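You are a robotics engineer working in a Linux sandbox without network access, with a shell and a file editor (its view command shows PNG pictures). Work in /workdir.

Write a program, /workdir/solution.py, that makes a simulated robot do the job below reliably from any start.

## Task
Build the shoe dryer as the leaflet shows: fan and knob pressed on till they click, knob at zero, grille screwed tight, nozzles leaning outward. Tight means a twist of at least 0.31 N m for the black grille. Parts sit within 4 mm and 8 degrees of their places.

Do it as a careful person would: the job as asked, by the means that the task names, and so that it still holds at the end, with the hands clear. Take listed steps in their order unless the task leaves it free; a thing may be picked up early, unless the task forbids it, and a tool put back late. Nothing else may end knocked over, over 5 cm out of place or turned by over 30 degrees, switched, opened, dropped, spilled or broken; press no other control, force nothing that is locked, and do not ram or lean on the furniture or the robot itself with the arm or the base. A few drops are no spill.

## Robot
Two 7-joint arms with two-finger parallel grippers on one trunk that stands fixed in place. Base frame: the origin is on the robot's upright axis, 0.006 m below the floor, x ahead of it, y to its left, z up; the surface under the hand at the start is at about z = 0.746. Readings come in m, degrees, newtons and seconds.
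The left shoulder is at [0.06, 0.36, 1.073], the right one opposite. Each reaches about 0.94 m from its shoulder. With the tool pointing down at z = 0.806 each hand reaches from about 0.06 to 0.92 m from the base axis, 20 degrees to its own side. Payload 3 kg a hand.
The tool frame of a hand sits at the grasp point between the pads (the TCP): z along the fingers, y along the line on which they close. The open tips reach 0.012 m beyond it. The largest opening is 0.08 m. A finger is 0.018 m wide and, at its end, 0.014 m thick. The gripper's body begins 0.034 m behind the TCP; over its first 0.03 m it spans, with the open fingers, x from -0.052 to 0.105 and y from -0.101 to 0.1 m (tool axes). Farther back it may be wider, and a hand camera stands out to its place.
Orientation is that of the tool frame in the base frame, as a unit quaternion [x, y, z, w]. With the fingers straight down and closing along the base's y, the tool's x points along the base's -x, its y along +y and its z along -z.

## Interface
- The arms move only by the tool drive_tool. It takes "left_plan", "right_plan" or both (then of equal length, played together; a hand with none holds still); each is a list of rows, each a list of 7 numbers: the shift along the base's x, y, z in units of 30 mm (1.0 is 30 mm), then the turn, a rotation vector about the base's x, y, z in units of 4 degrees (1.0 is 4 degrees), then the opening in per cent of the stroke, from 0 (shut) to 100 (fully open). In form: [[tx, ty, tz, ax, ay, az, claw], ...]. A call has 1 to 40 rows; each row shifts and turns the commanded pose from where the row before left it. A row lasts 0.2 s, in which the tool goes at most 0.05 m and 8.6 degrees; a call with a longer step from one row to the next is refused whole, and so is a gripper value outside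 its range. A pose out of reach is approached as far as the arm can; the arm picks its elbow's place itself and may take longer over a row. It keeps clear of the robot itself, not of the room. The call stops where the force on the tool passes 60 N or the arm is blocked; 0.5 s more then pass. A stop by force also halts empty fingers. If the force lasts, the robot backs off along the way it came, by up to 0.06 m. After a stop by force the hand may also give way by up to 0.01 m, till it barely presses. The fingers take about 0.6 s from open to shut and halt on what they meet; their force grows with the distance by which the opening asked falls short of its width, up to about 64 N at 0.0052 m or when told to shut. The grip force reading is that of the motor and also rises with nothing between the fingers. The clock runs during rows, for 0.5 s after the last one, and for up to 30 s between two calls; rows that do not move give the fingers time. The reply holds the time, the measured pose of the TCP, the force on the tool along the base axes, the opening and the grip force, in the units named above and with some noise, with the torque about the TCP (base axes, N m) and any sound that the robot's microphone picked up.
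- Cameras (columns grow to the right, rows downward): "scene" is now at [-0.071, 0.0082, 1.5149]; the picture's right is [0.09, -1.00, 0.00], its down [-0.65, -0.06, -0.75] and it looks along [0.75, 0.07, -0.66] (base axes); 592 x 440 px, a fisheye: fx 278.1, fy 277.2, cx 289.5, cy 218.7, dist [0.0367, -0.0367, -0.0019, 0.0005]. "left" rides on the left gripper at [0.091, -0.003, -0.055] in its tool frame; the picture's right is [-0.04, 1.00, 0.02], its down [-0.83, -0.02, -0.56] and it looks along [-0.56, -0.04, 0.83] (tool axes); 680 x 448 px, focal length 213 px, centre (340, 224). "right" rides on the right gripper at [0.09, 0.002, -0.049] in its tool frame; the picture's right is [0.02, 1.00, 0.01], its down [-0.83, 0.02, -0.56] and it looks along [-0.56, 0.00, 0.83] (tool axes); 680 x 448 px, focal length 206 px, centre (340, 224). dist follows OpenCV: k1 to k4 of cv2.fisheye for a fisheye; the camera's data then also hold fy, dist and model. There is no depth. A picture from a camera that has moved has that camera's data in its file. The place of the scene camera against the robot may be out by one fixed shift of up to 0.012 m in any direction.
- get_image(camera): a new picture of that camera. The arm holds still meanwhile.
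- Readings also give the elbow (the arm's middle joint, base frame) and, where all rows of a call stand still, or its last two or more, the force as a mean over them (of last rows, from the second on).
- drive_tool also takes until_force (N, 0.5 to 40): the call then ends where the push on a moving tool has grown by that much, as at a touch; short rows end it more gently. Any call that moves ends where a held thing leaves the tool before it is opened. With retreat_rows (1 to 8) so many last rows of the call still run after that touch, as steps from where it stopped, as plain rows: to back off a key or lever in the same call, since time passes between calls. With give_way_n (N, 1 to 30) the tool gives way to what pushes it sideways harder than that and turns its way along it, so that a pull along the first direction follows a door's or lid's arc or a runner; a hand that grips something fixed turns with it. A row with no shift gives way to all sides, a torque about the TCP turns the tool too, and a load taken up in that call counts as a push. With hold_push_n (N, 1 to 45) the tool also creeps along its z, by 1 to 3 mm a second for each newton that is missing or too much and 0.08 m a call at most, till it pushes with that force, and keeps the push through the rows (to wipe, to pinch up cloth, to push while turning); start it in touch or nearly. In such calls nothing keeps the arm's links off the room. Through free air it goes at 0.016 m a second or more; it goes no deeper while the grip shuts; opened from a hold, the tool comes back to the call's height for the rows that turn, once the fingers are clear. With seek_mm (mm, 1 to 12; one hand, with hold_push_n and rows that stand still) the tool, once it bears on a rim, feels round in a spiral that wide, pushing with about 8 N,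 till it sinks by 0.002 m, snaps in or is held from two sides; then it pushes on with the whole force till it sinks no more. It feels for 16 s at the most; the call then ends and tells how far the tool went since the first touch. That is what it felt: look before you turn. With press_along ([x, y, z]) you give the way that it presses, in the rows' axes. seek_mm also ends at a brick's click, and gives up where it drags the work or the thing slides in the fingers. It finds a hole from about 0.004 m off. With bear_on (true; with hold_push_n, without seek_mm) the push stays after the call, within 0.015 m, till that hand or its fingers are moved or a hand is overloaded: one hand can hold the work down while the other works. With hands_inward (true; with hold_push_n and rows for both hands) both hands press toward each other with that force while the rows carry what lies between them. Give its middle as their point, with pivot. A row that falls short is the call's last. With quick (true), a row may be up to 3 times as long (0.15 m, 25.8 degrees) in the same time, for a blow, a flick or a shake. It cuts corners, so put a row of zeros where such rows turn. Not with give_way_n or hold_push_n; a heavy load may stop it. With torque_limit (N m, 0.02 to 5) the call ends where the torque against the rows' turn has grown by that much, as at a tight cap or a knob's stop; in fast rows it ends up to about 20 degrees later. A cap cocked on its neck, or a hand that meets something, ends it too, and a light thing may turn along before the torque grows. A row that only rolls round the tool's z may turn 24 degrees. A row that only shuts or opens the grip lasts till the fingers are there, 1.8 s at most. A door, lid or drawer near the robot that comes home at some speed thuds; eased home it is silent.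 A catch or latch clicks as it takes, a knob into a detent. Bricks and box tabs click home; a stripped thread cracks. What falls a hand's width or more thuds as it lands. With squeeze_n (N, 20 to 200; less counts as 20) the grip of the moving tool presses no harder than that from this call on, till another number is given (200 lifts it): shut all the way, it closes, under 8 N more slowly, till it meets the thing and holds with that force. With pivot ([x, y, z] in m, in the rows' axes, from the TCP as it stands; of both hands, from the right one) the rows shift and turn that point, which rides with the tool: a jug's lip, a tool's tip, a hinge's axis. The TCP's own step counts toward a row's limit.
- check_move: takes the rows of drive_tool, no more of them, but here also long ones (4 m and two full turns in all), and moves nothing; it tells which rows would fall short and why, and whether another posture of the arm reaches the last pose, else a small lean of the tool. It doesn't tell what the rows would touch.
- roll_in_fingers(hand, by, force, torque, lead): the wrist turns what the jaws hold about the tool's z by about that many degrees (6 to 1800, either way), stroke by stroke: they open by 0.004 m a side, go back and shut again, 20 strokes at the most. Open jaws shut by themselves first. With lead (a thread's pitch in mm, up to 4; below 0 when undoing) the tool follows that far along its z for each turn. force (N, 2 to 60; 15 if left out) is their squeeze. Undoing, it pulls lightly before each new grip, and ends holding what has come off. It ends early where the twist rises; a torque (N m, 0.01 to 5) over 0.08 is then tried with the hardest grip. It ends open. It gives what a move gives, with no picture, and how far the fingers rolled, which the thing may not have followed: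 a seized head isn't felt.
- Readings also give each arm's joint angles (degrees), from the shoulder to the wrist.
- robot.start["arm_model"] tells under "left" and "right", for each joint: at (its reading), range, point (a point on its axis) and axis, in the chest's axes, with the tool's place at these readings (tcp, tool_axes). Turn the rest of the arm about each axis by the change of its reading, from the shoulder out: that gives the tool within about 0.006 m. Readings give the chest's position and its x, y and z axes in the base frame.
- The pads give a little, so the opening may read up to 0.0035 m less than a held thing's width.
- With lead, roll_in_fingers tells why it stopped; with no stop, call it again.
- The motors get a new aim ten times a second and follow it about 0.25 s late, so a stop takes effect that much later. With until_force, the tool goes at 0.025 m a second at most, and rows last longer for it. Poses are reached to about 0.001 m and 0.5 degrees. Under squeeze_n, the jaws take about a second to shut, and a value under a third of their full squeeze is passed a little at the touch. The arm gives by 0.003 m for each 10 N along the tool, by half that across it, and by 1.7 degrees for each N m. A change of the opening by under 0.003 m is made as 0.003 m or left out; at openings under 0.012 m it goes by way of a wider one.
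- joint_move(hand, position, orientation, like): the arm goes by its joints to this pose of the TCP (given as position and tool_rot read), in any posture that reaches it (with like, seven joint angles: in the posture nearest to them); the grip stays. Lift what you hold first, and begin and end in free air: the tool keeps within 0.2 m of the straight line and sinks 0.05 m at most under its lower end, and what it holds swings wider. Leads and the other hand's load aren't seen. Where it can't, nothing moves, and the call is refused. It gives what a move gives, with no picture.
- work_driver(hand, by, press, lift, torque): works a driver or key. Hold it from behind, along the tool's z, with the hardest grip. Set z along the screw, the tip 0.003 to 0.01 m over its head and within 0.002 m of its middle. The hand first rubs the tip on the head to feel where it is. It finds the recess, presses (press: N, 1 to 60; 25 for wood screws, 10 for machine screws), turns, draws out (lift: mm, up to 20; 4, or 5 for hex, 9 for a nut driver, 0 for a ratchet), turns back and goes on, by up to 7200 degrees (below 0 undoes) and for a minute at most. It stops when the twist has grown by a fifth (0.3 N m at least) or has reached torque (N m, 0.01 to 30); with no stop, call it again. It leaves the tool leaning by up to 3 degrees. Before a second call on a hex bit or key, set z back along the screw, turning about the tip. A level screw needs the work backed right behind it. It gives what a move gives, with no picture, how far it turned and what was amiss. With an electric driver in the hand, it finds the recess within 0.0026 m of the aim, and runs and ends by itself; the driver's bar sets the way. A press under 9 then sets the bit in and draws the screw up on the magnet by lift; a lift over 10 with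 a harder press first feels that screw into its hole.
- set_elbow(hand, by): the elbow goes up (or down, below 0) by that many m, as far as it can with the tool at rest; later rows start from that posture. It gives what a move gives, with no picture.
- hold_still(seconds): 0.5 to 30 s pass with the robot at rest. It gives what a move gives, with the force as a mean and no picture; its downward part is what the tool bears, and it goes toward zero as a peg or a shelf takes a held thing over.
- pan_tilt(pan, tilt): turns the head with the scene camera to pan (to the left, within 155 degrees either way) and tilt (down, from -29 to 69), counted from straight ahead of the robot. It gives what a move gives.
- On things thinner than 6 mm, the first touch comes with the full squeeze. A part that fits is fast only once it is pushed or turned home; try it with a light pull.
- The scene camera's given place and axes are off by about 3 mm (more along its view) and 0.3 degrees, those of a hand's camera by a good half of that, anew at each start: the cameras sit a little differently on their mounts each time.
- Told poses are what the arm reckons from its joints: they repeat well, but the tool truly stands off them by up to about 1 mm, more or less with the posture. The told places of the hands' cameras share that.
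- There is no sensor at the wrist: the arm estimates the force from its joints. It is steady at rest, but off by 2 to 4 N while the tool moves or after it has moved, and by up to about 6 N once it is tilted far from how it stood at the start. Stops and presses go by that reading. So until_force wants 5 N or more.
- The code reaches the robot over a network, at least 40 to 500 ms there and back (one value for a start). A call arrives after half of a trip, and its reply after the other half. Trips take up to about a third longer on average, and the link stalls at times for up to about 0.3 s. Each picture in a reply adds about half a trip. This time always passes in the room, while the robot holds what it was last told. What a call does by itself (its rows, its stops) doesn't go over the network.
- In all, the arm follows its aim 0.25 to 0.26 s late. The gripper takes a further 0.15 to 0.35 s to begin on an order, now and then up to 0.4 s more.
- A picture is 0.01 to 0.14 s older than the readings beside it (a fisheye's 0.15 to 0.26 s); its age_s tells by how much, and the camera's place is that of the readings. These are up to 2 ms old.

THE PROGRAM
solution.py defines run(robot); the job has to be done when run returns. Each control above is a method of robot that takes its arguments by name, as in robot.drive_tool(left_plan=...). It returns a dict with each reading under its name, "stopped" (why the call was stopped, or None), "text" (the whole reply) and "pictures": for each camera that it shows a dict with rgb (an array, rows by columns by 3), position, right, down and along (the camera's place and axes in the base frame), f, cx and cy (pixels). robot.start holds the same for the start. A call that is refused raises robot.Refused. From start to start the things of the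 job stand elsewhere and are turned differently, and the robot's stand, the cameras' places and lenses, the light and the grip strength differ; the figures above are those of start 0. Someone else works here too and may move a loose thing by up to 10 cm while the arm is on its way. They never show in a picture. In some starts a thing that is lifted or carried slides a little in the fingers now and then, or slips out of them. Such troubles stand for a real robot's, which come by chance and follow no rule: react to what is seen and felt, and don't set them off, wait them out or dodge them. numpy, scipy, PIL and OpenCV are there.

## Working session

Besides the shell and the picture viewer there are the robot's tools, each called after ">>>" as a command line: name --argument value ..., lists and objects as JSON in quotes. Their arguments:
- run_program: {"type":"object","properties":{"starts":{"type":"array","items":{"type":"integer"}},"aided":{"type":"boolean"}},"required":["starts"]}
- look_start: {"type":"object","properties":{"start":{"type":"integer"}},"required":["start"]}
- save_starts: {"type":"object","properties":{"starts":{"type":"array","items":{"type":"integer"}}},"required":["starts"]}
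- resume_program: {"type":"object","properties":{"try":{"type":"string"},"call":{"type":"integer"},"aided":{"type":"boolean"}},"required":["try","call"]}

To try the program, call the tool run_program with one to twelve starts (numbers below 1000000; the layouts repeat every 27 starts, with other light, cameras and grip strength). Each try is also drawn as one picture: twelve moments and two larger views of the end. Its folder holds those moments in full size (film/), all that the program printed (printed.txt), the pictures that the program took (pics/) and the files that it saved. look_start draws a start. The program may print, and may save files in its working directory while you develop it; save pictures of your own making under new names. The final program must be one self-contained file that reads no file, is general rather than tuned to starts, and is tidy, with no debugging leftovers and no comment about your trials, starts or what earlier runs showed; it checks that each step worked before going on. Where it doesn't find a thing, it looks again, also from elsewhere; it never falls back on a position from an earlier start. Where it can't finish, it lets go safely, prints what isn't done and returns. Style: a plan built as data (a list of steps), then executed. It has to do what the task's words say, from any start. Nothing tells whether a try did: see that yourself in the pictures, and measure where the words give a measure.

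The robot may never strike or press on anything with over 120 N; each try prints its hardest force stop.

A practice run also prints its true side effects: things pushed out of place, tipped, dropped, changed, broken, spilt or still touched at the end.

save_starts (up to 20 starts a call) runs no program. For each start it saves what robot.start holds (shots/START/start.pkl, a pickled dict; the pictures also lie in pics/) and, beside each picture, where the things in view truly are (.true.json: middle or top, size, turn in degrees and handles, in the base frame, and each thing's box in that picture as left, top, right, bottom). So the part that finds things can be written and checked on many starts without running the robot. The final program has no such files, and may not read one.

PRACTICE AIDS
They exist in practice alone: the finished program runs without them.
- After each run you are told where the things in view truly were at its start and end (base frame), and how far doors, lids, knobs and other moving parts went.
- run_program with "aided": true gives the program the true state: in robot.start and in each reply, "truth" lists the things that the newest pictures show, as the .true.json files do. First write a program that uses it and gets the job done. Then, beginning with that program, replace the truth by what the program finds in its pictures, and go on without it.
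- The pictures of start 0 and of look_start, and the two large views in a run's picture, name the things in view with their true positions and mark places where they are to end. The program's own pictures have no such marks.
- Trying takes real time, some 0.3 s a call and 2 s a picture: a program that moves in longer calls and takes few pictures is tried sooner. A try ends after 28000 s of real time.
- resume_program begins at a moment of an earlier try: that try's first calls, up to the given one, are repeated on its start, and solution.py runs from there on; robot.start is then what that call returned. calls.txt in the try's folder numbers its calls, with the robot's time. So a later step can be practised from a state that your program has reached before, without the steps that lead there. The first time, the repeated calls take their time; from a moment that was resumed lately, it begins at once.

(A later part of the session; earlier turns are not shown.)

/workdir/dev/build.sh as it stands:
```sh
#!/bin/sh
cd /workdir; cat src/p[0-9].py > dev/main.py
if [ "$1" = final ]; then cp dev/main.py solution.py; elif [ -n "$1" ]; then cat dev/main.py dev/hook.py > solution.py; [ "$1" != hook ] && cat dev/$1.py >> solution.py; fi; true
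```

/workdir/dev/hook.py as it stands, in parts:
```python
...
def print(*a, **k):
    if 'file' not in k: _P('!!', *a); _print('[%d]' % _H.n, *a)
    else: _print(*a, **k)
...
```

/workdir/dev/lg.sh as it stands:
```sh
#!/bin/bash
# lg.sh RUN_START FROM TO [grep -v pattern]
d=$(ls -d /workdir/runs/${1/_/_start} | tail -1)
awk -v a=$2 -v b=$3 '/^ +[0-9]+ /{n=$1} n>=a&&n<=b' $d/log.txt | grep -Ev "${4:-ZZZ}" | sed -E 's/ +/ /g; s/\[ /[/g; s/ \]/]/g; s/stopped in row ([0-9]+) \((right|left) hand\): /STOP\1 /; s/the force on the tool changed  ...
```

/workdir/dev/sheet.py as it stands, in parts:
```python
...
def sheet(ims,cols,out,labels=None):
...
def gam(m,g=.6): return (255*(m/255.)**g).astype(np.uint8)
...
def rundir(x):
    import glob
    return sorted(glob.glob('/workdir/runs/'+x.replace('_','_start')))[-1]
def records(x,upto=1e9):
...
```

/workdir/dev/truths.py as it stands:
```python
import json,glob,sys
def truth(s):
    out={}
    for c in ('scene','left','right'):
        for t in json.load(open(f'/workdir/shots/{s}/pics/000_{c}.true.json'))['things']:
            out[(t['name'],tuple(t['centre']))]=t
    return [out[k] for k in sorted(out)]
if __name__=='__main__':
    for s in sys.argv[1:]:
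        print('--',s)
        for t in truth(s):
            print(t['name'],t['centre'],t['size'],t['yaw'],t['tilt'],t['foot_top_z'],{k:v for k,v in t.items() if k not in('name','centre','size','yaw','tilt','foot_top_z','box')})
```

View /workdir/view/a.png

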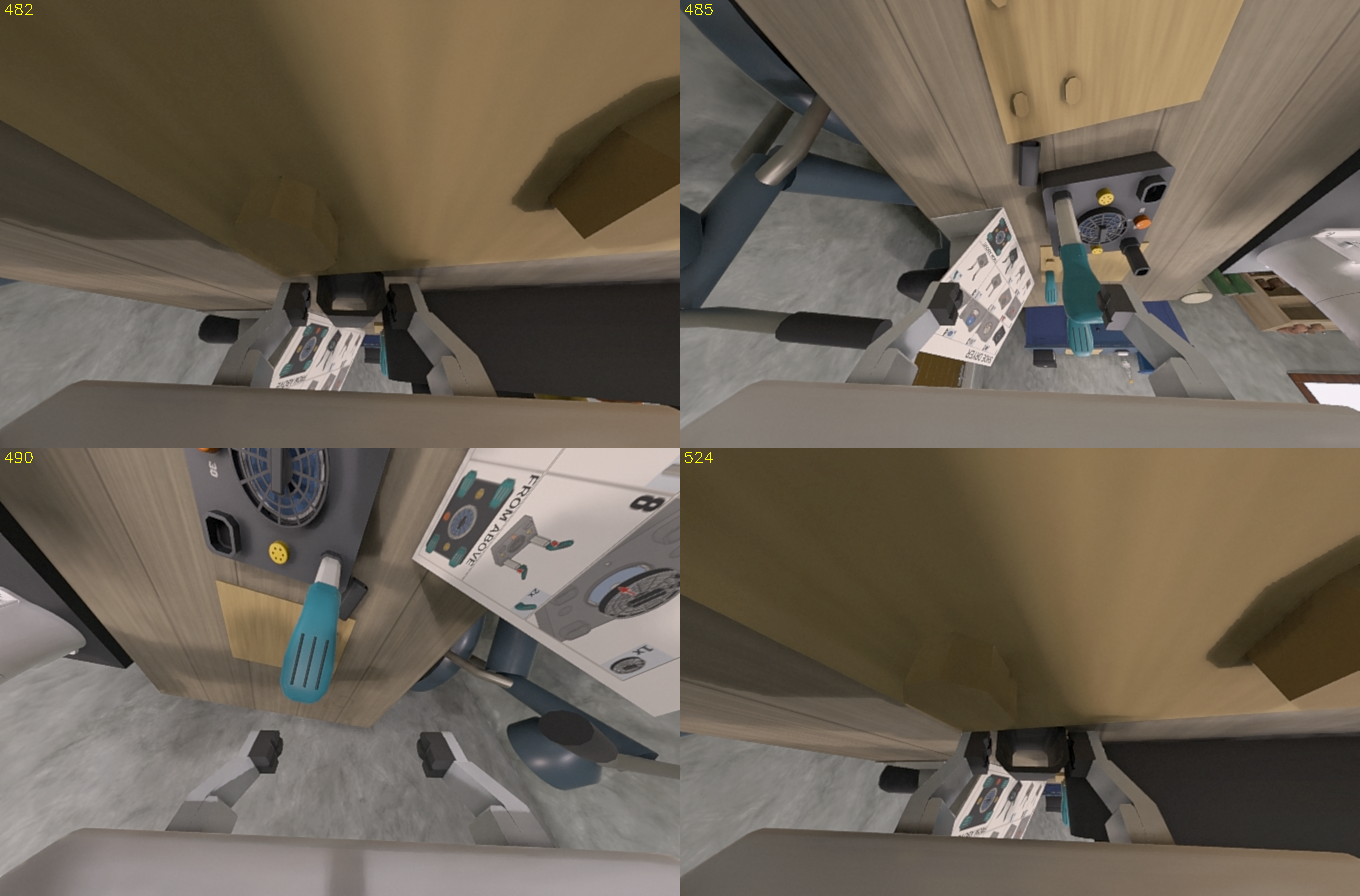

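```bash
cd /workdir && cat dev/leaf.py; ls view | head -50; ls shots | wc -l; ls shots | tr '\n' ' '; cat dev/util.py; cat dev/sheet.py
```

```text
from sheet import *; from cam import *; from truths import truth
import glob
from scipy.spatial.transform import Rotation as Rot
ims=[];S=[2,4,5,8,9,12,16,23,24]
for s in S:
    p=L(f'../runs/012_start{s}/O_left.pkl')
    B=[t for t in p['truth'] if 'base' in t['name']][0]; yaw=(B['yaw']+45)%90-45-90
    R=Rot.from_euler('z',yaw,degrees=True)
    a,b=np.meshgrid(np.linspace(-.7,.7,520),np.linspace(.65,-.75,390))
    X=R.apply((np.stack([a,b,b],-1)*[.42,.193,.265]+[-.13,.27,.09]).reshape(-1,3)).reshape(390,520,3)+B['centre']
    m=cv2.remap(p['rgb'],proj(p,X).astype(np.float32),None,cv2.INTER_CUBIC).astype(float)
    ims.append(np.clip(m/np.percentile(m,85,axis=(0,1))*235,0,255).astype(np.uint8))
sheet(ims,3,'a',S)
st=L('../shots/0/start.pkl'); print(st['arm_model']); print({k:v for k,v in st['pictures']['left'].items() if k!='rgb'})
a.png
b.png
c.png
sheet.png
sv2.png
sv23.png
34
0 1 10 11 12 13 14 15 16 17 18 19 2 20 21 22 23 24 25 26 27 28 29 3 30 31 4 5 54 55 6 7 8 9 import os; os.environ['OMP_NUM_THREADS']='1'; os.environ['OPENBLAS_NUM_THREADS']='1'
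import sys,glob,time,pickle
from main import *
from sheet import sheet,L,gam,up
from truths import truth
np.set_printoptions(suppress=True,linewidth=170,precision=2)
def load(f,mounts):
    p=L(f); v=View(f.split('_')[-1][:-4],p,p['state'],mounts); v.truth=p['truth']; v.name=f.split('/')[-1][:-4]; return v
def draw(v,things,z=1,crop=None,size=300,others=None):
    lo=np.zeros(2,int); m=gam(v.rgb,.7)
    if crop is not None:
        uv=v.pixel(moved(v.inward@crop.pose,crop.shape.corners)); lo=np.clip(uv.min(0)-12,0,[650,420]).astype(int); hi=np.clip(uv.max(0)+12,lo+20,[680,448]).astype(int)
        m=m[lo[1]:hi[1],lo[0]:hi[0]]; z=size/max(hi-lo)
    m=cv2.resize(m,None,fx=z,fy=z,interpolation=cv2.INTER_CUBIC)
    for t in things:
        o=Outline(t,v,[x for x in (others or things) if x is not t],0)
        for q in (v.pixel(o.points)-lo+.5)*z-.5: cv2.circle(m,tuple(np.round(q).astype(int).tolist()),0 if z<2.5 else 1,(255,0,0),-1)
    return m
def tname(n):
    return {'long duct':'long white','short duct':'short black','nozzle':'teal nozzle'}.get(n,n)
def err(t,T):
    c=[x for x in T if tname(t.shape.name) in x['name']]
    if not c: return 'no truth'
    x=min(c,key=lambda x:norm(np.array(x['centre'])*1000-t.middle))
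    yaw=np.degrees(np.arctan2(t.pose[1,0],t.pose[0,0])); per={'fan':30,'filter':1e-3,'cartridge':1e-3,'grille':180,'long duct':180,'short duct':180}.get(t.shape.name,360)
    return t.middle-np.array(x['centre'])*1000,round((yaw-x['yaw']+per/2)%per-per/2,1),round(float(angle(t.pose[:3,2],np.array([0,0,1]))),1),x['tilt']
import sys,pickle,numpy as np,cv2
def sheet(ims,cols,out,labels=None):
    h=max(i.shape[0] for i in ims); w=max(i.shape[1] for i in ims)
    rows=(len(ims)+cols-1)//cols
    W=np.zeros((rows*h,cols*w,3),np.uint8)
    for k,m in enumerate(ims):
        if m.ndim==2: m=np.dstack([m]*3)
        y,x=k//cols*h,k%cols*w
        W[y:y+m.shape[0],x:x+m.shape[1]]=m
        if labels: cv2.putText(W,str(labels[k]),(x+3,y+14),0,.5,(255,255,0),1)
    cv2.imwrite('/workdir/view/'+out+'.png',W[...,::-1])
def up(m,s): return cv2.resize(m,None,fx=s,fy=s,interpolation=cv2.INTER_CUBIC)
def gam(m,g=.6): return (255*(m/255.)**g).astype(np.uint8)
def L(f): return pickle.load(open(f,'rb'))
def rundir(x):
    import glob
    return sorted(glob.glob('/workdir/runs/'+x.replace('_','_start')))[-1]
def records(x,upto=1e9):
    f=open(rundir(x)+'/rec.pkl','rb'); out={}; state={}
    while 1:
        try: n,name,k,o=pickle.load(f)
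        except Exception: break
        if n>upto: break
        if isinstance(o,dict): state={**state,**o}
        out[n]=(name,k,o,state)
    return out
```

```bash
cd /workdir/dev && python3 leaf.py >/dev/null
```

```text
(no output)
```

View /workdir/view/a.png

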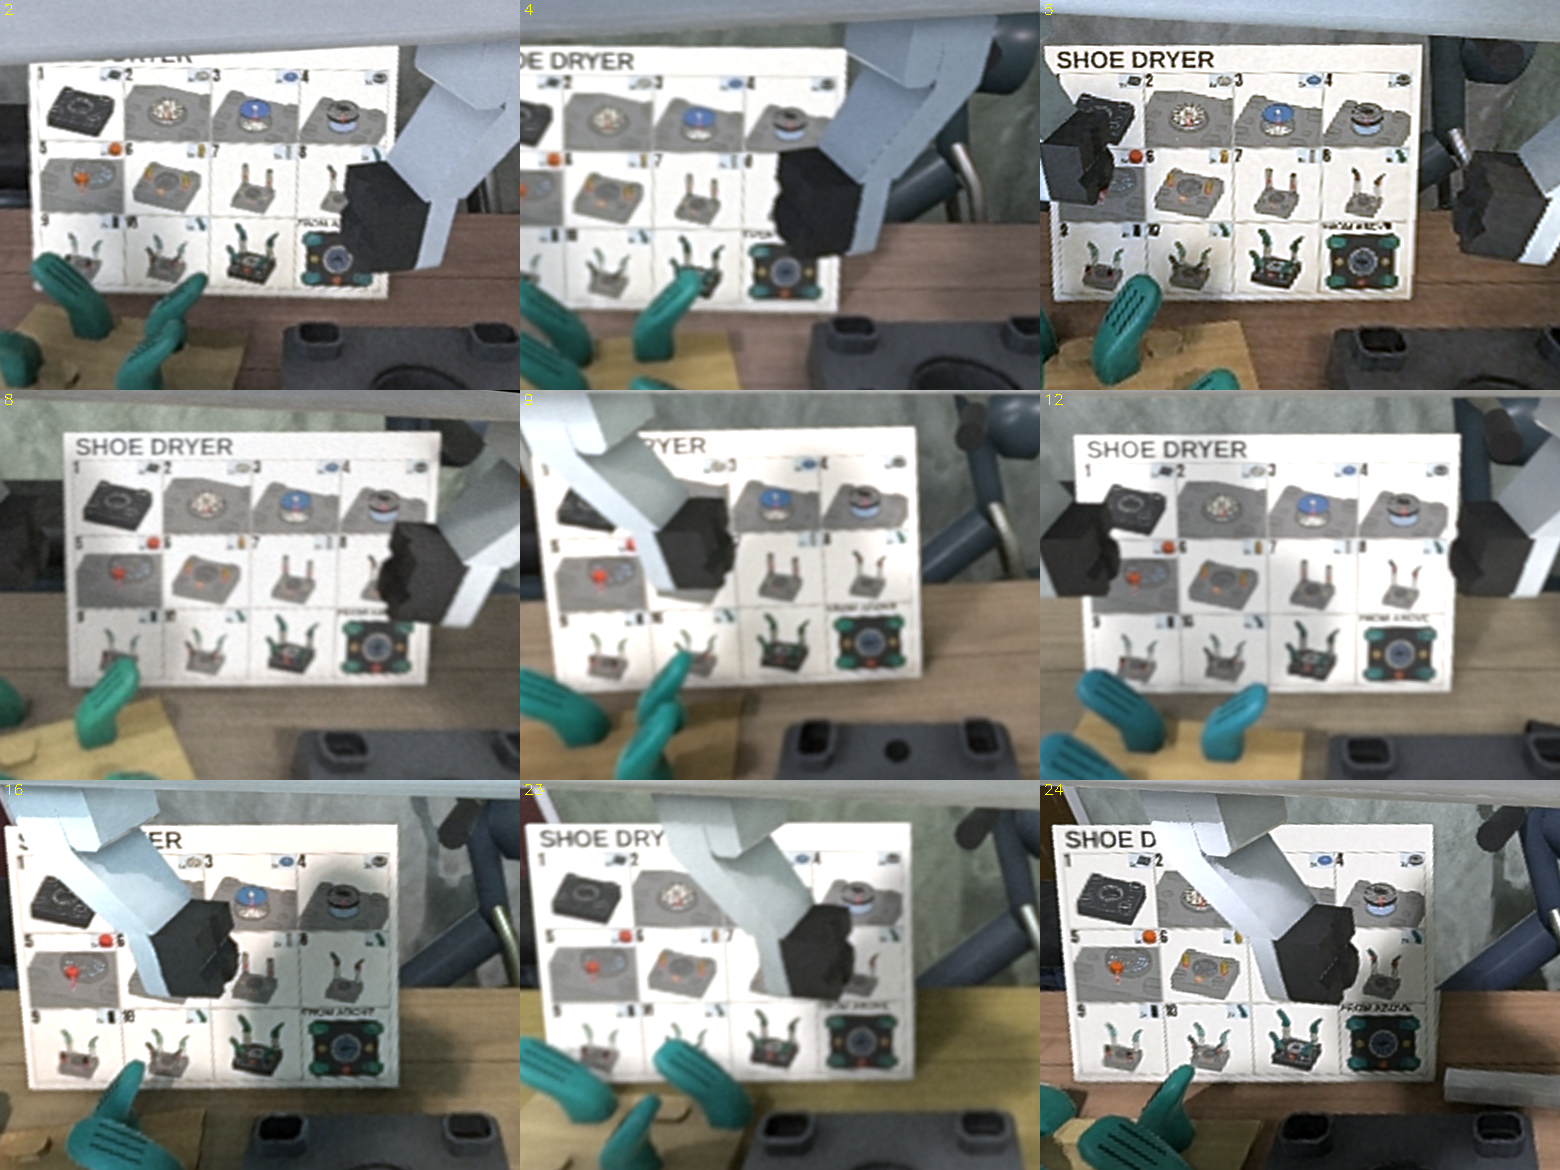

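```bash
cd /workdir/dev && ./build.sh && cat > t8.py <<'E'
from rp import *
import re
ims=[];lab=[]
for x in sys.argv[1:]:
    R=records(x); log=open(rundir(x)+'/log.txt').read().split('\n')
    kind=None
    for l in log:
        if 'ROUTE' in l: kind=l.split()[1]
        if 'STEP' in l: step=l
        m=re.match(r'\s+(\d+) t\d+ . pick/drive',l)
        if m and 'nozzle' in step:
            n=int(m[1]); name,k,o,st=R[n]; h='left' if 'left_plan' in k else 'right'
            if R[n-1][0]!='get_image' or R[n+1][0]!='get_image': print(x,n,'no pics',o[h+'_contact_force']); continue
            a,b=(np.asarray(R[j][2]['pictures'][h]['rgb']) for j in (n-1,n+1))
            print(x,n,h,'F',np.array(R[n-2][2][h+'_contact_force']),np.array(o[h+'_contact_force']),'T',np.array(R[n-2][2][h+'_torque']),np.array(o[h+'_torque']), 'dz %.1f'%(1000*(o[h+'_position'][2]-R[n-2][2][h+'_position'][2])))
            ims.append(np.hstack([gam(a,.7)[100:340,200:480],gam(b,.7)[100:340,200:480]])); lab.append(f'{x} {n}')
sheet(ims[:12],3,'a',lab[:12])
E
python3 t8.py 013_10 014_10 015_10 019_26 020_8 020_12 020_19
```

```text
015_10 303 no pics [2.2, 0.5, -5.2]
019_26 329 left F [0.4 0.6 1.5] [-0.8  0.9  0.6] T [ 0.09 -0.1   0.03] [ 0.    0.05 -0.07] dz 15.8
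019_26 351 left F [-0.5  0.   0.3] [-0.5 -0.1 -0.2] T [ 0.06  0.08 -0.13] [ 0.08  0.08 -0.15] dz 15.3
019_26 431 left F [-1.1 -1.1 -0.3] [0.4 0.  0.5] T [ 0.21 -0.11 -0.18] [ 0.15  0.17 -0.21] dz 15.9
019_26 455 left F [-0.8 -0.1  1.1] [-1.1 -0.6  0.8] T [ 0.09 -0.1  -0.11] [ 0.1  -0.11 -0.12] dz 16.3
020_8 377 left F [0.  1.7 0.4] [ 0.5  2.6 -1.2] T [-0.14  0.2   0.12] [-0.1   0.15  0.15] dz 15.2
020_8 401 left F [0.9 0.4 0.8] [0.7 1.1 0. ] T [-0.02 -0.01 -0.19] [-0.15 -0.05 -0.06] dz 15.9
020_8 488 left F [0.8 1.3 0.6] [ 2.   1.1 -0.7] T [-0.23  0.04  0.08] [-0.07  0.29 -0.09] dz 15.7
020_8 511 left F [2.2 0.3 0.3] [2.1 0.1 0. ] T [-0.08  0.17  0.1 ] [ 0.04  0.09 -0.05] dz 15.9
020_12 402 left F [ 0.4 -2.  -0.1] [ 0.9 -2.1 -1.9] T [0.35 0.23 0.08] [0.2  0.39 0.05] dz 15.7
020_12 435 left F [ 2.3  0.4 -0.9] [ 1.1  0.4 -4. ] T [0.08 0.34 0.05] [0.05 0.13 0.17] dz 16.3
020_12 583 left F [-0.6 -0.1  1.4] [-1.1 -0.9 -3. ] T [ 0.09 -0.04  0.24] [ 0.22 -0.02  0.04] dz 16.1
020_12 606 left F [-0.8 -0.9  1. ] [-0.5 -3.1 -2. ] T [0.32 0.01 0.12] [ 0.54 -0.08  0.13] dz 15.6
020_19 452 left F [-1.4  1.3  3. ] [0.1 0.1 1.7] T [-0.01 -0.05  0.09] [ 0.14  0.07 -0.12] dz 16.5
020_19 476 left F [-0.2 -0.7  2.2] [0.  0.3 1.1] T [ 0.09 -0.07  0.08] [ 0.01 -0.08 -0.11] dz 15.8
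020_19 604 left F [-1.2 -0.5  2.4] [-1.4  0.1  0.6] T [ 0.04 -0.23 -0.02] [-0.08 -0.27 -0.2 ] dz 15.0
020_19 688 left F [-0.7 -0.4  1.3] [ 1.8  0.7 -0.7] T [ 0.1  -0.08  0.06] [-0.02  0.17 -0.29] dz 15.8
```

View /workdir/view/a.png

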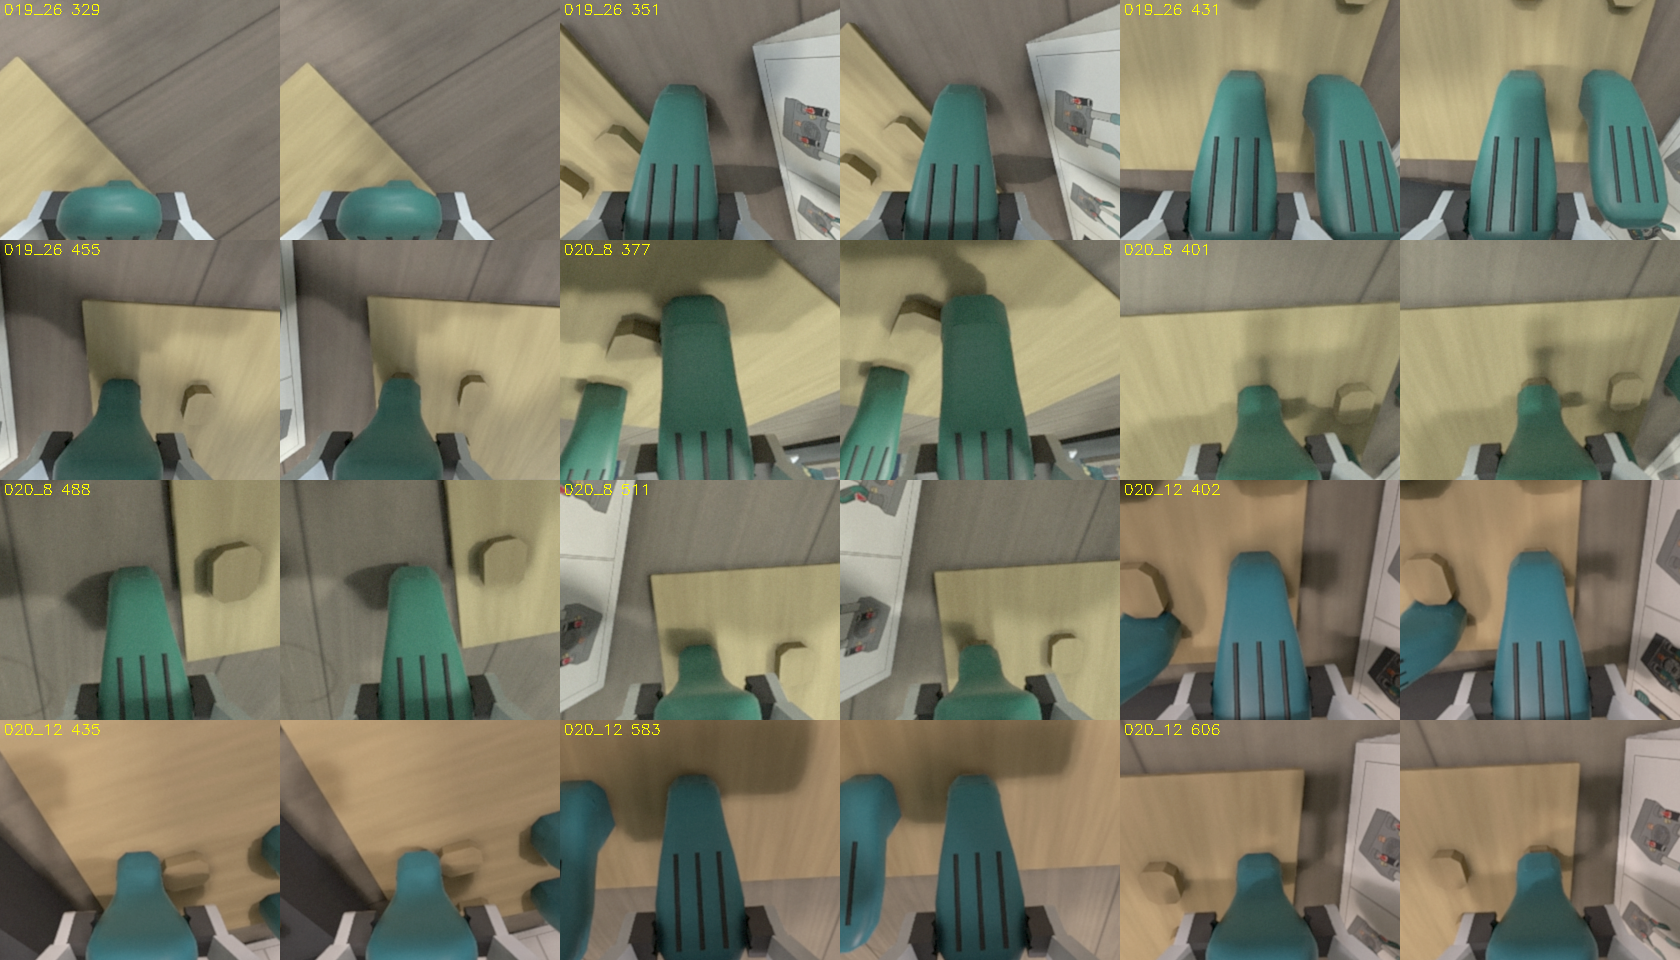

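```bash
cd /workdir/dev && cat e1.py; ./lg.sh 018_10 0 999 | tail -22; ls ../runs/015_start10 ../runs/014_start10 | tr '\n' ' '; python3 - <<'E'
from truths import truth
import numpy as np
for s in range(27):
    T=truth(s); B=[t for t in T if 'base' in t['name']][0]
    print(s,(np.array(B['centre'][:2])*1000).round(),B['yaw'],[(int(t['centre'][0]*1000),int(t['centre'][1]*1000),int(t['yaw'])) for t in T if 'nozzle' in t['name']])
print([t['name'] for t in T])
E
```

```text
_H.resume='/workdir/runs/015_start10/snap289.pkl'
def _exp(self):
    rig=self.rig; sc=self.scene; h='left'; rig.reading={**rig.reading,**rig.robot.start}; rig.asked[h]=51; P=rig.pose(h); rng=np.random.default_rng(1)
    def tr():
        o=rig.robot.get_image(camera='left'); T=o['truth']
        return [(t['name'][:1],np.round(np.array(t['centre'])*1000).astype(int).tolist(),t['tilt']) for t in T if 'nozzle board' in t['name'] or ('teal' in t['name'] and t['centre'][1]<.33)]
    part=min(sc.loose,key=lambda t:norm(t.middle-P[:3,3])); tr()
    rig.grip(h,0); tr(); piv=part.pose@shift(z=7); g=inv(piv)@P; z=2
    for k in range(9):
        poses=[]
        for a in (4,-4,4,-4): z+=.4; poses.append(shift(z=z)@piv@turn(x=a)@g)
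        poses.append(shift(z=z)@P)
        rig.drive(h,*poses,pace=4); print('%.1f'%z,rig.force(h),tr())
    rig.drive(h,shift(z=25)@P,pace=4); print(rig.force(h),tr())
    rig.reach(h,shift(z=14)@P); print(rig.lower(h,P),rig.force(h),tr())
    print(rig.push(h,8,seek_mm=4),(rig.pose(h)-P)[:3,3],rig.force(h),tr())
    for f in (10,14,18,25): rig.push(h,f,rows=6); print((rig.pose(h)-P)[:3,3],rig.force(h),tr())
Job.run=_exp; Job.withdraw=lambda s:0
 314 t508 L reach/drive 1 [0.1 -1. 0.7] -> [802.6 269.6 838.4] F [0.9 1.9 -3.9] Tz 0.11 w42.2
 315 t508 L reach/drive 1 [0.5 0. 0.4] -> [803.5 269.4 839.] F [0.5 1. -5.] Tz 0.09 w42.2
 316 t510 L lower/drive 3 [-0.4 0.2 -14.2] until_force=6 -> [803.3 269.2 827.7] F [3. 0.1 -1.2] Tz 0.04 w42.2 STOP3 force
 317 img left 
!! 2.900000000000091 [3. 0.1 -1.2] [('t', [804, 280, 805], 1), ('t', [727, 280, 802], 0), ('n', [681, 336, 756], 0)]
 318 t528 L push 3 [0. 0. 0.] hold_push_n=8 seek_mm=4 -> [803.3 269.3 825.3] F [2.4 0.8 4.3] Tz 0.49 w42.2 the left tool went since the first touch: [-0.0005, 0.0004, -0.0024]
 319 img left 
!! None [0.2 -0.3 0.5] [2.4 0.8 4.3] [('t', [804, 281, 803], 1), ('t', [727, 282, 802], 0), ('n', [681, 338, 756], 0)]
 320 t530 L push 6 [0. 0. 0.] hold_push_n=10 -> [803.5 269.1 825.] F [2. -0.2 6.8] Tz 0.16 w42.2
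 321 img left 
!! [0.4 -0.5 0.2] [2. -0.2 6.8] [('t', [804, 281, 803], 1), ('t', [727, 282, 802], 0), ('n', [681, 338, 756], 0)]
 322 t532 L push 6 [0. 0. 0.] hold_push_n=14 -> [803.8 269. 824.4] F [0.1 -0.4 11.9] Tz 0.19 w42.2
 323 img left 
!! [0.7 -0.6 -0.4] [0.1 -0.4 11.9] [('t', [804, 281, 802], 1), ('t', [727, 282, 802], 0), ('n', [681, 338, 756], 0)]
 324 t534 L push 6 [0. 0. 0.] hold_push_n=18 -> [803.9 269.2 824.2] F [-0.2 0.2 15.1] Tz 0.12 w42.2
 325 img left 
!! [0.8 -0.4 -0.6] [-0.2 0.2 15.1] [('t', [804, 281, 802], 1), ('t', [728, 282, 802], 0), ('n', [682, 338, 756], 0)]
 326 t536 L push 6 [0. 0. 0.] hold_push_n=25 -> [804.2 269.2 824.1] F [-1.8 -0.1 23.] Tz 0.12 w42.2
 327 img left 
!! [1.1 -0.4 -0.7] [-1.8 -0.1 23.] [('t', [805, 281, 802], 1), ('t', [728, 282, 802], 0), ('n', [682, 338, 756], 0)]
!! Not done: first high nozzle, second high nozzle, first short duct, second short duct, first low nozzle, second low nozzle
!! time 536.4 cpu 1
../runs/014_start10: calls.txt film film.png log.txt pics printed.txt rec.pkl snap0.pkl snap109.pkl snap170.pkl snap224.pkl snap297.pkl snap383.pkl snap470.pkl snap559.pkl snap645.pkl snap735.pkl snap76.pkl snap823.pkl snap910.pkl snap998.pkl solution.py  ../runs/015_start10: calls.txt film film.png log.txt pics printed.txt rec.pkl snap0.pkl snap144.pkl snap177.pkl snap206.pkl snap233.pkl snap260.pkl snap289.pkl snap310.pkl snap337.pkl snap344.pkl snap63.pkl snap91.pkl solution.py 0 [605. 126.] -1.0 [(748, 327, -93), (753, 442, 87), (825, 323, -93), (831, 438, 87)]
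1 [712.  96.] -96.0 [(754, 371, 102), (824, 502, 38), (845, 313, 151), (893, 447, 79)]
2 [743.  20.] -101.0 [(840, 239, -114), (883, 368, 163), (909, 209, -113), (953, 311, 67)]
3 [670. 129.] -93.0 [(720, 338, -97), (727, 498, 146), (793, 456, -76), (796, 303, -25)]
4 [749. -88.] -104.0 [(811, 203, -98), (798, 154, 124), (862, 251, 82), (921, 133, -98), (935, 241, 82)]
5 [736.  21.] -77.0 [(667, 414, 13), (683, 268, -66), (767, 470, 72), (770, 355, -41)]
6 [735. 123.] -93.0 [(776, 337, 84), (798, 509, 35), (863, 474, 99), (880, 370, -81)]
7 [720. 126.] -91.0 [(737, 343, 2), (740, 487, -127), (836, 488, 69), (839, 331, -91)]
8 [688.   2.] -81.0 [(641, 304, -63), (658, 373, 117), (681, 260, 152), (776, 313, -63), (780, 444, 109)]
9 [632. 213.] 1.0 [(659, 480, -80), (587, 657, 82), (709, 436, -80), (759, 550, 100), (777, 448, -80)]
10 [702.  73.] -89.0 [(681, 339, -91), (694, 418, -155), (727, 282, -91), (804, 280, -91), (809, 446, -3)]
11 [634.   4.] -91.0 [(741, 339, 96), (754, 228, -84), (812, 391, 45), (832, 237, -84)]
12 [631.  68.] -90.0 [(633, 336, -97), (652, 262, 158), (685, 384, 83), (747, 268, -97), (760, 375, 83)]
13 [635.  95.] -179.0 [(678, 355, -87), (705, 468, 20), (724, 300, -87), (797, 304, -87), (815, 457, 56)]
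14 [660. 110.] -82.0 [(623, 483, 50), (631, 322, 12), (727, 332, -93), (736, 621, 147)]
15 [675.  61.] -85.0 [(665, 431, 107), (685, 303, 20), (734, 453, 107), (768, 342, -73)]
16 [674. 245.] -83.0 [(629, 521, -73), (614, 613, 28), (699, 459, 105), (702, 643, 43), (757, 504, -73)]
17 [700.  27.] -98.0 [(751, 276, -100), (771, 388, 80), (822, 263, -100), (842, 375, 80)]
18 [617. 132.] 4.0 [(758, 344, -97), (772, 454, 83), (827, 335, -97), (848, 476, -21)]
19 [681. 140.] -89.0 [(705, 347, -96), (716, 456, 84), (776, 340, -96), (786, 450, 84)]
20 [705.  91.] -90.0 [(764, 329, -91), (767, 445, 89), (848, 308, 44), (856, 483, -111)]
21 [648.  20.] -95.0 [(717, 379, 97), (735, 240, 66), (791, 417, -144), (801, 278, -83)]
22 [726.  34.] -76.0 [(644, 299, -64), (593, 387, 148), (692, 447, 111), (711, 270, -64), (781, 305, -64)]
23 [659. 297.] -80.0 [(644, 584, -83), (618, 697, -105), (693, 533, -83), (749, 654, 99), (769, 506, 91)]
24 [665. 306.] -79.0 [(642, 650, 100), (670, 524, 89), (718, 708, 178), (733, 552, -80)]
25 [646. 284.] -81.0 [(644, 651, 111), (684, 542, -69), (711, 676, 111), (752, 568, -69)]
26 [687.  -1.] -96.0 [(705, 301, -84), (702, 414, 141), (752, 249, -84), (821, 256, -84), (857, 345, -121)]
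['black grille', 'blue filter', 'long white duct', 'long white duct', 'nozzle board', 'orange timer knob', 'shoe dryer base', 'short black duct', 'short black duct', 'teal nozzle', 'teal nozzle', 'teal nozzle', 'teal nozzle', 'white fan wheel', 'yellow charcoal cartridge', 'yellow charcoal cartridge']
```

```bash
cd /workdir/dev && python3 - <<'E'
from truths import truth
import numpy as np
for s in [*range(32),54,55]:
    T=truth(s); B=[t for t in T if 'base' in t['name']][0]
    N=[t for t in T if 'board' in t['name']]
    print(s,'%.3f'%(B['size'][0]/.24),(np.array(B['centre'][:2])*1000).round(),[(t['name'][:5],t['size']) for t in N],[round((t['foot_top_z'][0]-B['foot_top_z'][0])*1000,1) for t in T if 'teal' in t['name']])
E
```

```text
0 0.975 [605. 126.] [('duct ', [0.215, 0.293, 0.02])] [7.0, 7.0, 7.0, 7.0]
1 0.925 [712.  96.] [('duct ', [0.203, 0.277, 0.018])] [8.0, 8.0, 8.0, 8.0]
2 0.929 [743.  20.] [('duct ', [0.204, 0.278, 0.019])] [7.0, 7.0, 7.0, 7.0]
3 0.942 [670. 129.] [('duct ', [0.207, 0.282, 0.019])] [8.0, 8.0, 8.0, 8.0]
4 0.958 [749. -88.] [('nozzl', [0.244, 0.294, 0.02])] [8.0, 8.0, 8.0, 8.0]
5 0.996 [736.  21.] [('duct ', [0.219, 0.298, 0.02])] [8.0, 8.0, 8.0, 8.0]
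6 0.954 [735. 123.] [('duct ', [0.21, 0.286, 0.019])] [8.0, 8.0, 8.0, 8.0]
7 0.958 [720. 126.] [('duct ', [0.211, 0.287, 0.019])] [8.0, 8.0, 8.0, 8.0]
8 0.933 [688.   2.] [('nozzl', [0.239, 0.31, 0.019])] [7.0, 7.0, 7.0, 0.0]
9 0.950 [632. 213.] [('nozzl', [0.231, 0.277, 0.02])] [-42.0, 8.0, 8.0, 8.0]
10 0.925 [702.  73.] [('nozzl', [0.258, 0.309, 0.02])] [7.0, 8.0, 8.0, 7.0]
11 0.929 [634.   4.] [('duct ', [0.204, 0.279, 0.019])] [8.0, 8.0, 7.0, 8.0]
12 0.929 [631.  68.] [('nozzl', [0.241, 0.302, 0.02])] [8.0, 8.0, 8.0, 8.0]
13 0.954 [635.  95.] [('nozzl', [0.259, 0.29, 0.021])] [9.0, 9.0, 9.0, 9.0]
14 0.971 [660. 110.] [('duct ', [0.214, 0.291, 0.019])] [8.0, 8.0, 8.0, -44.0]
15 0.958 [675.  61.] [('duct ', [0.211, 0.287, 0.019])] [8.0, 8.0, 7.0, 7.0]
16 0.946 [674. 245.] [('nozzl', [0.244, 0.294, 0.019])] [8.0, 8.0, 8.0, 8.0]
17 0.933 [700.  27.] [('duct ', [0.205, 0.28, 0.019])] [8.0, 8.0, 7.0, 8.0]
18 0.954 [617. 132.] [('duct ', [0.21, 0.286, 0.019])] [7.0, 7.0, 7.0, 7.0]
19 0.933 [681. 140.] [('duct ', [0.205, 0.279, 0.019])] [8.0, 8.0, 8.0, 8.0]
20 0.996 [705.  91.] [('duct ', [0.219, 0.299, 0.02])] [7.0, 7.0, 7.0, 7.0]
21 0.954 [648.  20.] [('duct ', [0.21, 0.286, 0.019])] [8.0, 8.0, 8.0, 8.0]
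22 0.950 [726.  34.] [('nozzl', [0.252, 0.313, 0.02])] [8.0, 8.0, 8.0, 8.0]
23 0.987 [659. 297.] [('nozzl', [0.253, 0.283, 0.019])] [7.0, 7.0, 7.0, 7.0]
24 0.971 [665. 306.] [('duct ', [0.213, 0.291, 0.019])] [9.0, 9.0, 9.0, 9.0]
25 0.950 [646. 284.] [('duct ', [0.209, 0.285, 0.019])] [9.0, 9.0, 9.0, 9.0]
26 0.979 [687.  -1.] [('nozzl', [0.257, 0.277, 0.021])] [9.0, 9.0, 9.0, 0.0]
27 0.975 [605. 126.] [('duct ', [0.215, 0.293, 0.02])] [7.0, 7.0, 7.0, 7.0]
28 0.925 [712.  96.] [('duct ', [0.203, 0.277, 0.018])] [8.0, 8.0, 8.0, 8.0]
29 0.929 [743.  21.] [('nozzl', [0.252, 0.299, 0.019])] [7.0, 7.0, 7.0, 7.0]
30 0.942 [670. 129.] [('duct ', [0.207, 0.282, 0.019])] [8.0, 8.0, 8.0, 8.0]
31 0.958 [750. -88.] [('duct ', [0.211, 0.288, 0.019])] [8.0, 8.0, 8.0, 8.0]
54 0.975 [605. 126.] [('duct ', [0.215, 0.293, 0.02])] [7.0, 7.0, 7.0, 7.0]
55 0.925 [712.  96.] [('duct ', [0.203, 0.277, 0.018])] [8.0, 8.0, 8.0, 8.0]
```

```bash
cd /workdir && awk '/== STEP grille/,/== STEP first cartridge/' runs/020_start12/log.txt | grep -v 'travel\|img ' | sed -E 's/ +/ /g; s/\[ /[/g; s/ \]/]/g; s/stopped in row ([0-9]+) \((right|left) hand\): /STOP\1 /; s/the force on the tool changed by as much as was asked.*/force/' | cut -c1-200 | tail -n +12
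```

```text
 held grille 0.44 0.47 [0. 0.4 0.1 -0. -0. -0.1] err [0.2 0.1 -1.2] yaw 1 tilt 6.8/6
 held grille 0.41 0.44 [-0. -0. 0. -0. -0. 0.1] err [0.5 -0.5 -1.] yaw 0 tilt 0.3/0
 follow base 0.59 [0.8 -0.3 -0.1 0. 0. 0.2] err [0.8 -0. 1.2] yaw 0 tilt 0.1/0 
 172 t213 R insert/reach/drive 2 [0.6 -0.4 -17.1] -> [631.2 68.6 847.4] F [0.7 2.1 -2.1] Tz 0.03 w11.3 E44
 held grille 0.42 0.42 [-0.1 0.1 -0. -0. 0. -0.1] err [1.2 -0.8 -0.8] yaw 1 tilt 0.4/0
 follow base 0.61 [0.1 0. -0. 0. 0. 0.] err [0.9 -0. 1.2] yaw 0 tilt 0.1/0 
 174 t215 R insert/lower/drive 4 [-0. -0.1 -19.8] until_force=6 -> [631. 68.1 835.8] F [0.3 -0.2 0.2] Tz 0.15 w11.3 E43 STOP4 force
 short 8.4
 175 t215 R insert/release/bear 1 [-0. -0.2 0.6] -> [631. 68.1 835.8] F [0.2 0. -1.5] Tz 0.15 w11.3 E43
 176 t216 R release/lift_off/grip 1 [0. 0. 0.] -> [631.4 68.1 836.5] F [0.6 0.8 -1.6] Tz 0.16 w21.3 E44
 177 t218 R release/lift_off/drive 3 [0.3 0.1 33.2] -> [631.8 67.9 869.4] F [1.3 0.5 -0.6] Tz -0.02 w21.3 E43
 follow base 0.58 [0. 0.4 -0.1 0. 0. -0.] err [0.9 0.4 1.1] yaw 0 tilt 0.1/0 
 follow grille 0.46 [0.1 -0.1 -0.3 0.4 -0.3 0.1] err [0.9 0.1 -1.6] yaw 1 tilt 0.6/0 
 gauge 0.7
 follow base 0.59 [-0.7 0.1 0. -0. 0. -0.2] err [0.1 0.4 1.2] yaw 0 tilt 0.1/0 
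 follow grille 0.4 [-0.1 0.3 0.1 -0.2 0.1 0.] err [0.1 0.4 -1.5] yaw 0 tilt 0.4/0 
 191 t235 L approach/reach/drive 1 [-0.8 0.3 -16.9] -> [631. 68.2 853.8] F [0.5 0.1 -0.5] Tz 0.17 w22.1 E42
 192 t236 L approach/lower/drive 4 [0. 0. -17.9] until_force=6 -> [631.2 68.5 836.1] F [0.1 -1. 0.7] Tz 0.11 w22.1 E44
 short -0.0
 follow base 0.56 [-0.1 0. 0.2 -0. -0. 0.] err [0.1 0.5 1.4] yaw 0 tilt 0.1/0 
 follow grille 0.27 [0. -0.1 0.1 -0.3 0. -0.1] err [0.1 0.5 -1.3] yaw 0 tilt 0.3/0 
 194 t237 L take_hold/close_on/grip 1 [0. 0. 0.] -> [631.2 68.6 836.2] F [0.5 -0.9 1.4] Tz 0.1 w11.1 E44
 195 t238 L screw/push 3 [0. 0. 0.] hold_push_n=19.5 -> [631.2 68.5 836.2] F [-6.4 3. 19.7] Tz 0.11 w11.1 E44
 196 t247 L screw 40 [0. 0. 0.] hold_push_n=20 torque_limit=0.55 -> [630.9 68.1 835.4] F [-6.9 4. 20.2] Tz 0.06 w11.1 E75
 197 t256 L screw 40 [0. 0. 0.] hold_push_n=20 torque_limit=0.55 -> [631.1 68.2 834.7] F [-10.1 3.6 20.] Tz 0.16 w11.1 E109
 198 t264 L screw 40 [0. 0. 0.] hold_push_n=20 torque_limit=0.55 -> [630.9 68.3 833.9] F [-5.2 2.5 17.4] Tz 0.23 w11.1 E143
 199 t271 L screw 30 [0. 0. 0.] hold_push_n=20 torque_limit=0.55 -> [630.9 68.4 833.4] F [-6.8 5.7 18.8] Tz 0.25 w11.1 E166
 200 t272 L screw/lift_off/bear 1 [-0.6 0.4 5.] -> [630.9 68.4 833.4] F [-4.1 3.5 9.1] Tz 0.26 w11.1 E165
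 201 t272 L screw/lift_off/bear 1 [-0.4 0.3 2.5] -> [630.9 68.4 833.4] F [0.6 1.1 3.5] Tz 0.23 w11.1 E166
 202 t273 L screw/lift_off/bear 1 [0. 0.1 1.] -> [630.9 68.4 833.4] F [2.1 0.6 1.7] Tz 0.24 w11.1 E166
 203 t274 L screw/lift_off/grip 1 [0. 0. 0.] -> [629.9 68.4 832.6] F [0.5 -1.9 -0.4] Tz 0.24 w21.1 E166
 204 t275 L screw/lift_off/drive 3 [-0.8 -0. 33.1] -> [628.7 68.8 865.9] F [1.8 -1.1 -0.6] Tz -0.03 w21.1 E164
 follow base 0.59 [0.3 -0.1 0.1 -0. 0. -0.1] err [0.3 0.3 1.4] yaw 0 tilt 0.1/0 
 follow grille 0.38 [0.1 0.1 0.3 -0.2 -0.5 -0.4] err [0.3 0.4 -0.7] yaw 0 tilt 0.2/0 
 209 t283 L approach/reach/drive 1 [0.2 -0. -16.8] -> [631. 68.5 851.7] F [2.1 -0.1 0.6] Tz 0.09 w21.1 E14
 210 t285 L approach/lower/drive 4 [0.1 -0. -17.9] until_force=6 -> [630.8 68.2 833.6] F [1.3 -1.7 2.2] Tz 0.02 w21.1 E15
 short -0.4
 follow base 0.6 [-0.2 -0.1 0.2 -0. 0. 0.1] err [0.1 0.2 1.6] yaw 0 tilt 0.1/0 
 follow grille 0.36 [0.1 0. 0.2 -0.2 -0.2 0.] err [0.1 0.3 -0.4] yaw 0 tilt 0.5/0 
 212 t286 L take_hold/close_on/grip 1 [0. 0. 0.] -> [630.8 68.3 833.7] F [1.4 -1.5 2.1] Tz 0.02 w11.1 E15
 213 t287 L screw/push 3 [0. 0. 0.] hold_push_n=20.6 -> [630.8 68.3 833.6] F [-6.4 2.8 21.8] Tz 0.02 w11.1 E15
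 214 t298 L screw 40 [0. 0. 0.] hold_push_n=20 torque_limit=0.55 -> [631. 68.7 832.6] F [-1.7 -1.4 0.4] Tz -0.04 w11.1 E47 STOP38 the torque grew by the amount asked; the commanded pose is now the mea
 215 t299 L screw/lift_off/grip 1 [0. 0. 0.] -> [631.1 68.5 832.2] F [-1.1 0.4 0.4] Tz 0.13 w21.1 E47
 216 t300 L screw/lift_off/drive 3 [0.1 -0.2 34.] -> [631.2 68.5 866.4] F [1.1 -1.7 -3.2] Tz -0.01 w21.1 E44
== STEP knob 0 call 216 t 300.5 cpu 31
 ROUTE knob [612.1 398.4 760.2] pick left g160 lean10 insert left g160 lean10
 follow knob 0.75 [0.4 -0.1 -0.1 -0. -0. 1.7] err [0.5 0.3 -0.9] yaw 3 tilt 0.0/0 
 221 t306 L approach/reach/drive 1 [0.4 -0.1 -17.1] -> [611.9 399.4 786.5] F [0.9 0.5 1.2] Tz 0.12 w35.1 E38
 222 t308 L approach/lower/drive 4 [-0. -0.1 -18.] until_force=6 -> [612.1 399.4 768.1] F [-0.9 -1.5 1.2] Tz -0.08 w35.1 E41
 short -0.2
 follow knob 0.46 [0.6 -0.7 0.1 0.1 0.1 -0.2] err [1.1 -0.4 -0.8] yaw 3 tilt 0.1/0 
 224 t309 L take_hold/reach/drive 1 [0.5 -0.8 0.2] -> [612.5 397.6 768.4] F [0.1 -0.6 1.] Tz -0.09 w35.1 E39
 225 t310 L take_hold/close_on/grip 1 [0. 0. 0.] -> [612.6 397.9 768.6] F [0.5 -1.5 0.9] Tz -0.21 w24.6 E39
 held knob 0.43 0.44 [0. -0. 0. 0. 0. -0.] err [1.1 -0.4 -0.8] yaw 2 tilt 0.1/0
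 227 t311 L pick/drive 3 [0.1 -0.1 16.1] -> [612.5 398.3 784.7] F [1.1 0.5 -1.] Tz -0.09 w24.6 E36
 held knob 0.57 0.6 [-0.1 -0.5 -0. 0. 0. -0.] err [0.7 -0.4 -0.7] yaw 2 tilt 0.1/0
 held knob 0.6 0.62 [-0.2 0.4 -0.1 0. 0. -0.1] err [1.3 1. -0.9] yaw 2 tilt 0.2/0
 follow base 0.56 [-0.1 0. 0. -0. -0. 0.1] err [-0. 0.2 1.6] yaw 0 tilt 0.1/0 
 234 t318 L insert/reach/drive 2 [-0.2 -0.4 -17.] -> [552.8 67.6 830.8] F [0. -1. 1.1] Tz 0.19 w24.6 E13
 held knob 0.55 0.58 [0.2 -0.2 0.1 0. 0. -0.] err [0.5 0.8 -0.6] yaw 2 tilt 0.2/0
 follow base 0.54 [0.2 -0.1 -0.1 -0. 0. -0.] err [0.2 0.1 1.6] yaw 0 tilt 0.1/0 
 236 t320 L insert/lower/drive 5 [0.3 0.1 -20.1] until_force=6 -> [553.2 67. 824.9] F [-1.1 -2.4 2.9] Tz 0.2 w24.6 E14 STOP4 force
 short 14.4
 237 t324 L insert/push 3 [0. 0. 0.] hold_push_n=9.1 seek_mm=4 -> [554.3 68.7 817.8] F [-0.7 -3.6 0.2] Tz 0.05 w24.6 E15 the left tool went since the first touch: [0.0008, 0.0018, -0.007] STOP3 it san
 238 t325 L release/lift_off/grip 1 [0. 0. 0.] -> [554.2 68.7 817.6] F [-0.9 -3.6 -0.7] Tz 0.05 w34.6 E15
 239 t326 L release/lift_off/drive 3 [-0.1 -0. 34.6] -> [554.9 68.7 852.3] F [0.8 -1.4 -2.] Tz -0.18 w34.6 E11
 follow base 0.53 [0.1 0.2 -0. -0. -0. 0.] err [0.2 0.3 1.6] yaw 0 tilt 0.1/0 
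 follow knob 0.57 [0.1 -0.1 0.5 -0.1 0.1 -0.4] err [0.2 -0.2 -0.4] yaw 5 tilt 0.0/0 
 gauge 0.5
 follow base 0.66 [0.1 -0.2 -0.1 0. -0. -0.] err [0.3 0.1 1.5] yaw 0 tilt 0.1/0 
 follow knob 0.75 [0. -0.5 -0.3 0.2 -0.1 -0.4] err [0.3 -0.8 -0.8] yaw 4 tilt 0.2/0 
 251 t340 R approach/reach/drive 1 [0. -0.6 -17.5] -> [553.9 67.2 846.1] F [1. 2.4 0.5] Tz -0.03 w0.0 E53
 252 t342 R approach/lower/drive 4 [0.1 -0. -18.] until_force=6 -> [554.7 67.1 830.8] F [-0.8 1.3 0.4] Tz 0.05 w0.0 E52 STOP4 force
 short 2.7
 253 t343 R approach/lower/drive 1 [-0.4 0. -2.7] until_force=6 -> [554.6 67.5 830.7] F [-0.2 0. 4.9] Tz 0.07 w0.0 E52
 short 2.6
 follow base 0.61 [-0.5 0. -0.3 0. -0. -0.] err [-0.2 0.1 1.2] yaw 0 tilt 0.1/0 
 follow knob 0.73 [0. 0.2 1.1 -0. 0. -0.] err [-0.2 -0.5 -0.1] yaw 5 tilt 0.2/0 
 255 t344 R click/bear 1 [0. -0.1 -2.7] -> [554.6 67.6 830.7] F [-0.4 1. 7.6] Tz 0.07 w0.0 E52
 256 t345 R click/bear 1 [0. -0. -2.] -> [554.6 67.6 830.6] F [-1.7 -0.3 11.6] Tz 0.06 w0.0 E52
 257 t346 R click/bear 1 [-0.1 -0.1 -1.] -> [554.6 67.6 830.6] F [-2.4 -1. 13.8] Tz 0.06 w0.0 E52
 258 t346 R click/bear 1 [-0.1 -0.2 -0.4] -> [554.7 67.9 830.7] F [-3.1 -1.7 15.7] Tz 0.07 w0.0 E52
 259 t347 R click/bear 1 [-0.2 -0.2 0.1] -> [554.7 67.9 830.7] F [-3.2 -1.7 15.7] Tz 0.07 w0.0 E52
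 260 t348 R click/bear 1 [-0.2 -0.2 0.1] -> [554.7 67.9 830.7] F [-3.1 -1.6 15.8] Tz 0.06 w0.0 E52
 261 t349 R click/bear 1 [-0.2 -0.2 -3.8] -> [554.8 67.7 830.6] F [-4. -1.3 20.8] Tz 0.06 w0.0 E52
 262 t349 R click/bear 1 [-0.3 -0.2 -2.5] -> [554.8 67.7 830.5] F [-4.2 -2.4 26.4] Tz 0.07 w0.0 E52
 263 t350 R click/bear 1 [-0.3 -0.3 -1.] -> [554.4 67.4 829.5] F [-5.1 -3.2 27.8] Tz 0.08 w0.0 E52 heard: snap
 264 t351 R click/bear 1 [-0.3 -0.4 -0.7] -> [554.4 67.4 829.5] F [-4.3 -2.7 26.9] Tz 0.08 w0.0 E52
 265 t352 R click/bear 1 [-0.3 -0.3 -0.9] -> [554.4 67.4 829.5] F [-5. -3.4 29.] Tz 0.09 w0.0 E52
 266 t352 R click/bear 1 [-0.3 -0.4 -0.4] -> [554.4 67.3 829.5] F [-2.1 -0.6 29.4] Tz 0.09 w0.0 E52
 267 t353 R click/lift_off/bear 1 [-0.1 -0.2 7.5] -> [554.3 67.3 829.5] F [3.8 4.7 12.8] Tz 0.08 w0.0 E52
 268 t354 R click/lift_off/bear 1 [0.4 0.3 3.2] -> [554.4 67.3 829.6] F [2.9 5.8 8.3] Tz 0.04 w0.0 E53
 269 t355 R click/lift_off/bear 1 [0.3 0.4 2.1] -> [554.3 67.2 829.6] F [2.9 3.9 4.9] Tz 0.1 w0.0 E52
 270 t356 R click/lift_off/bear 1 [0.3 0.2 1.2] -> [554. 66.8 829.7] F [2.4 4. 3.3] Tz 0.04 w0.0 E52
 271 t356 R click/lift_off/bear 1 [0.3 0.2 0.8] -> [553.9 66.7 829.7] F [0.9 2.7 2.2] Tz 0.08 w0.0 E52
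 272 t358 R click/lift_off/grip 1 [0. 0. 0.] -> [553.9 66.7 829.7] F [-0.8 1.3 -1.3] Tz 0.09 w10.0 E52
 273 t359 R click/lift_off/drive 2 [-0.5 -0.4 22.3] -> [552. 65. 849.5] F [1.5 0.7 0.9] Tz 0.02 w10.0 E50
== STEP first cartridge 0 call 273 t 358.9 cpu 34
```

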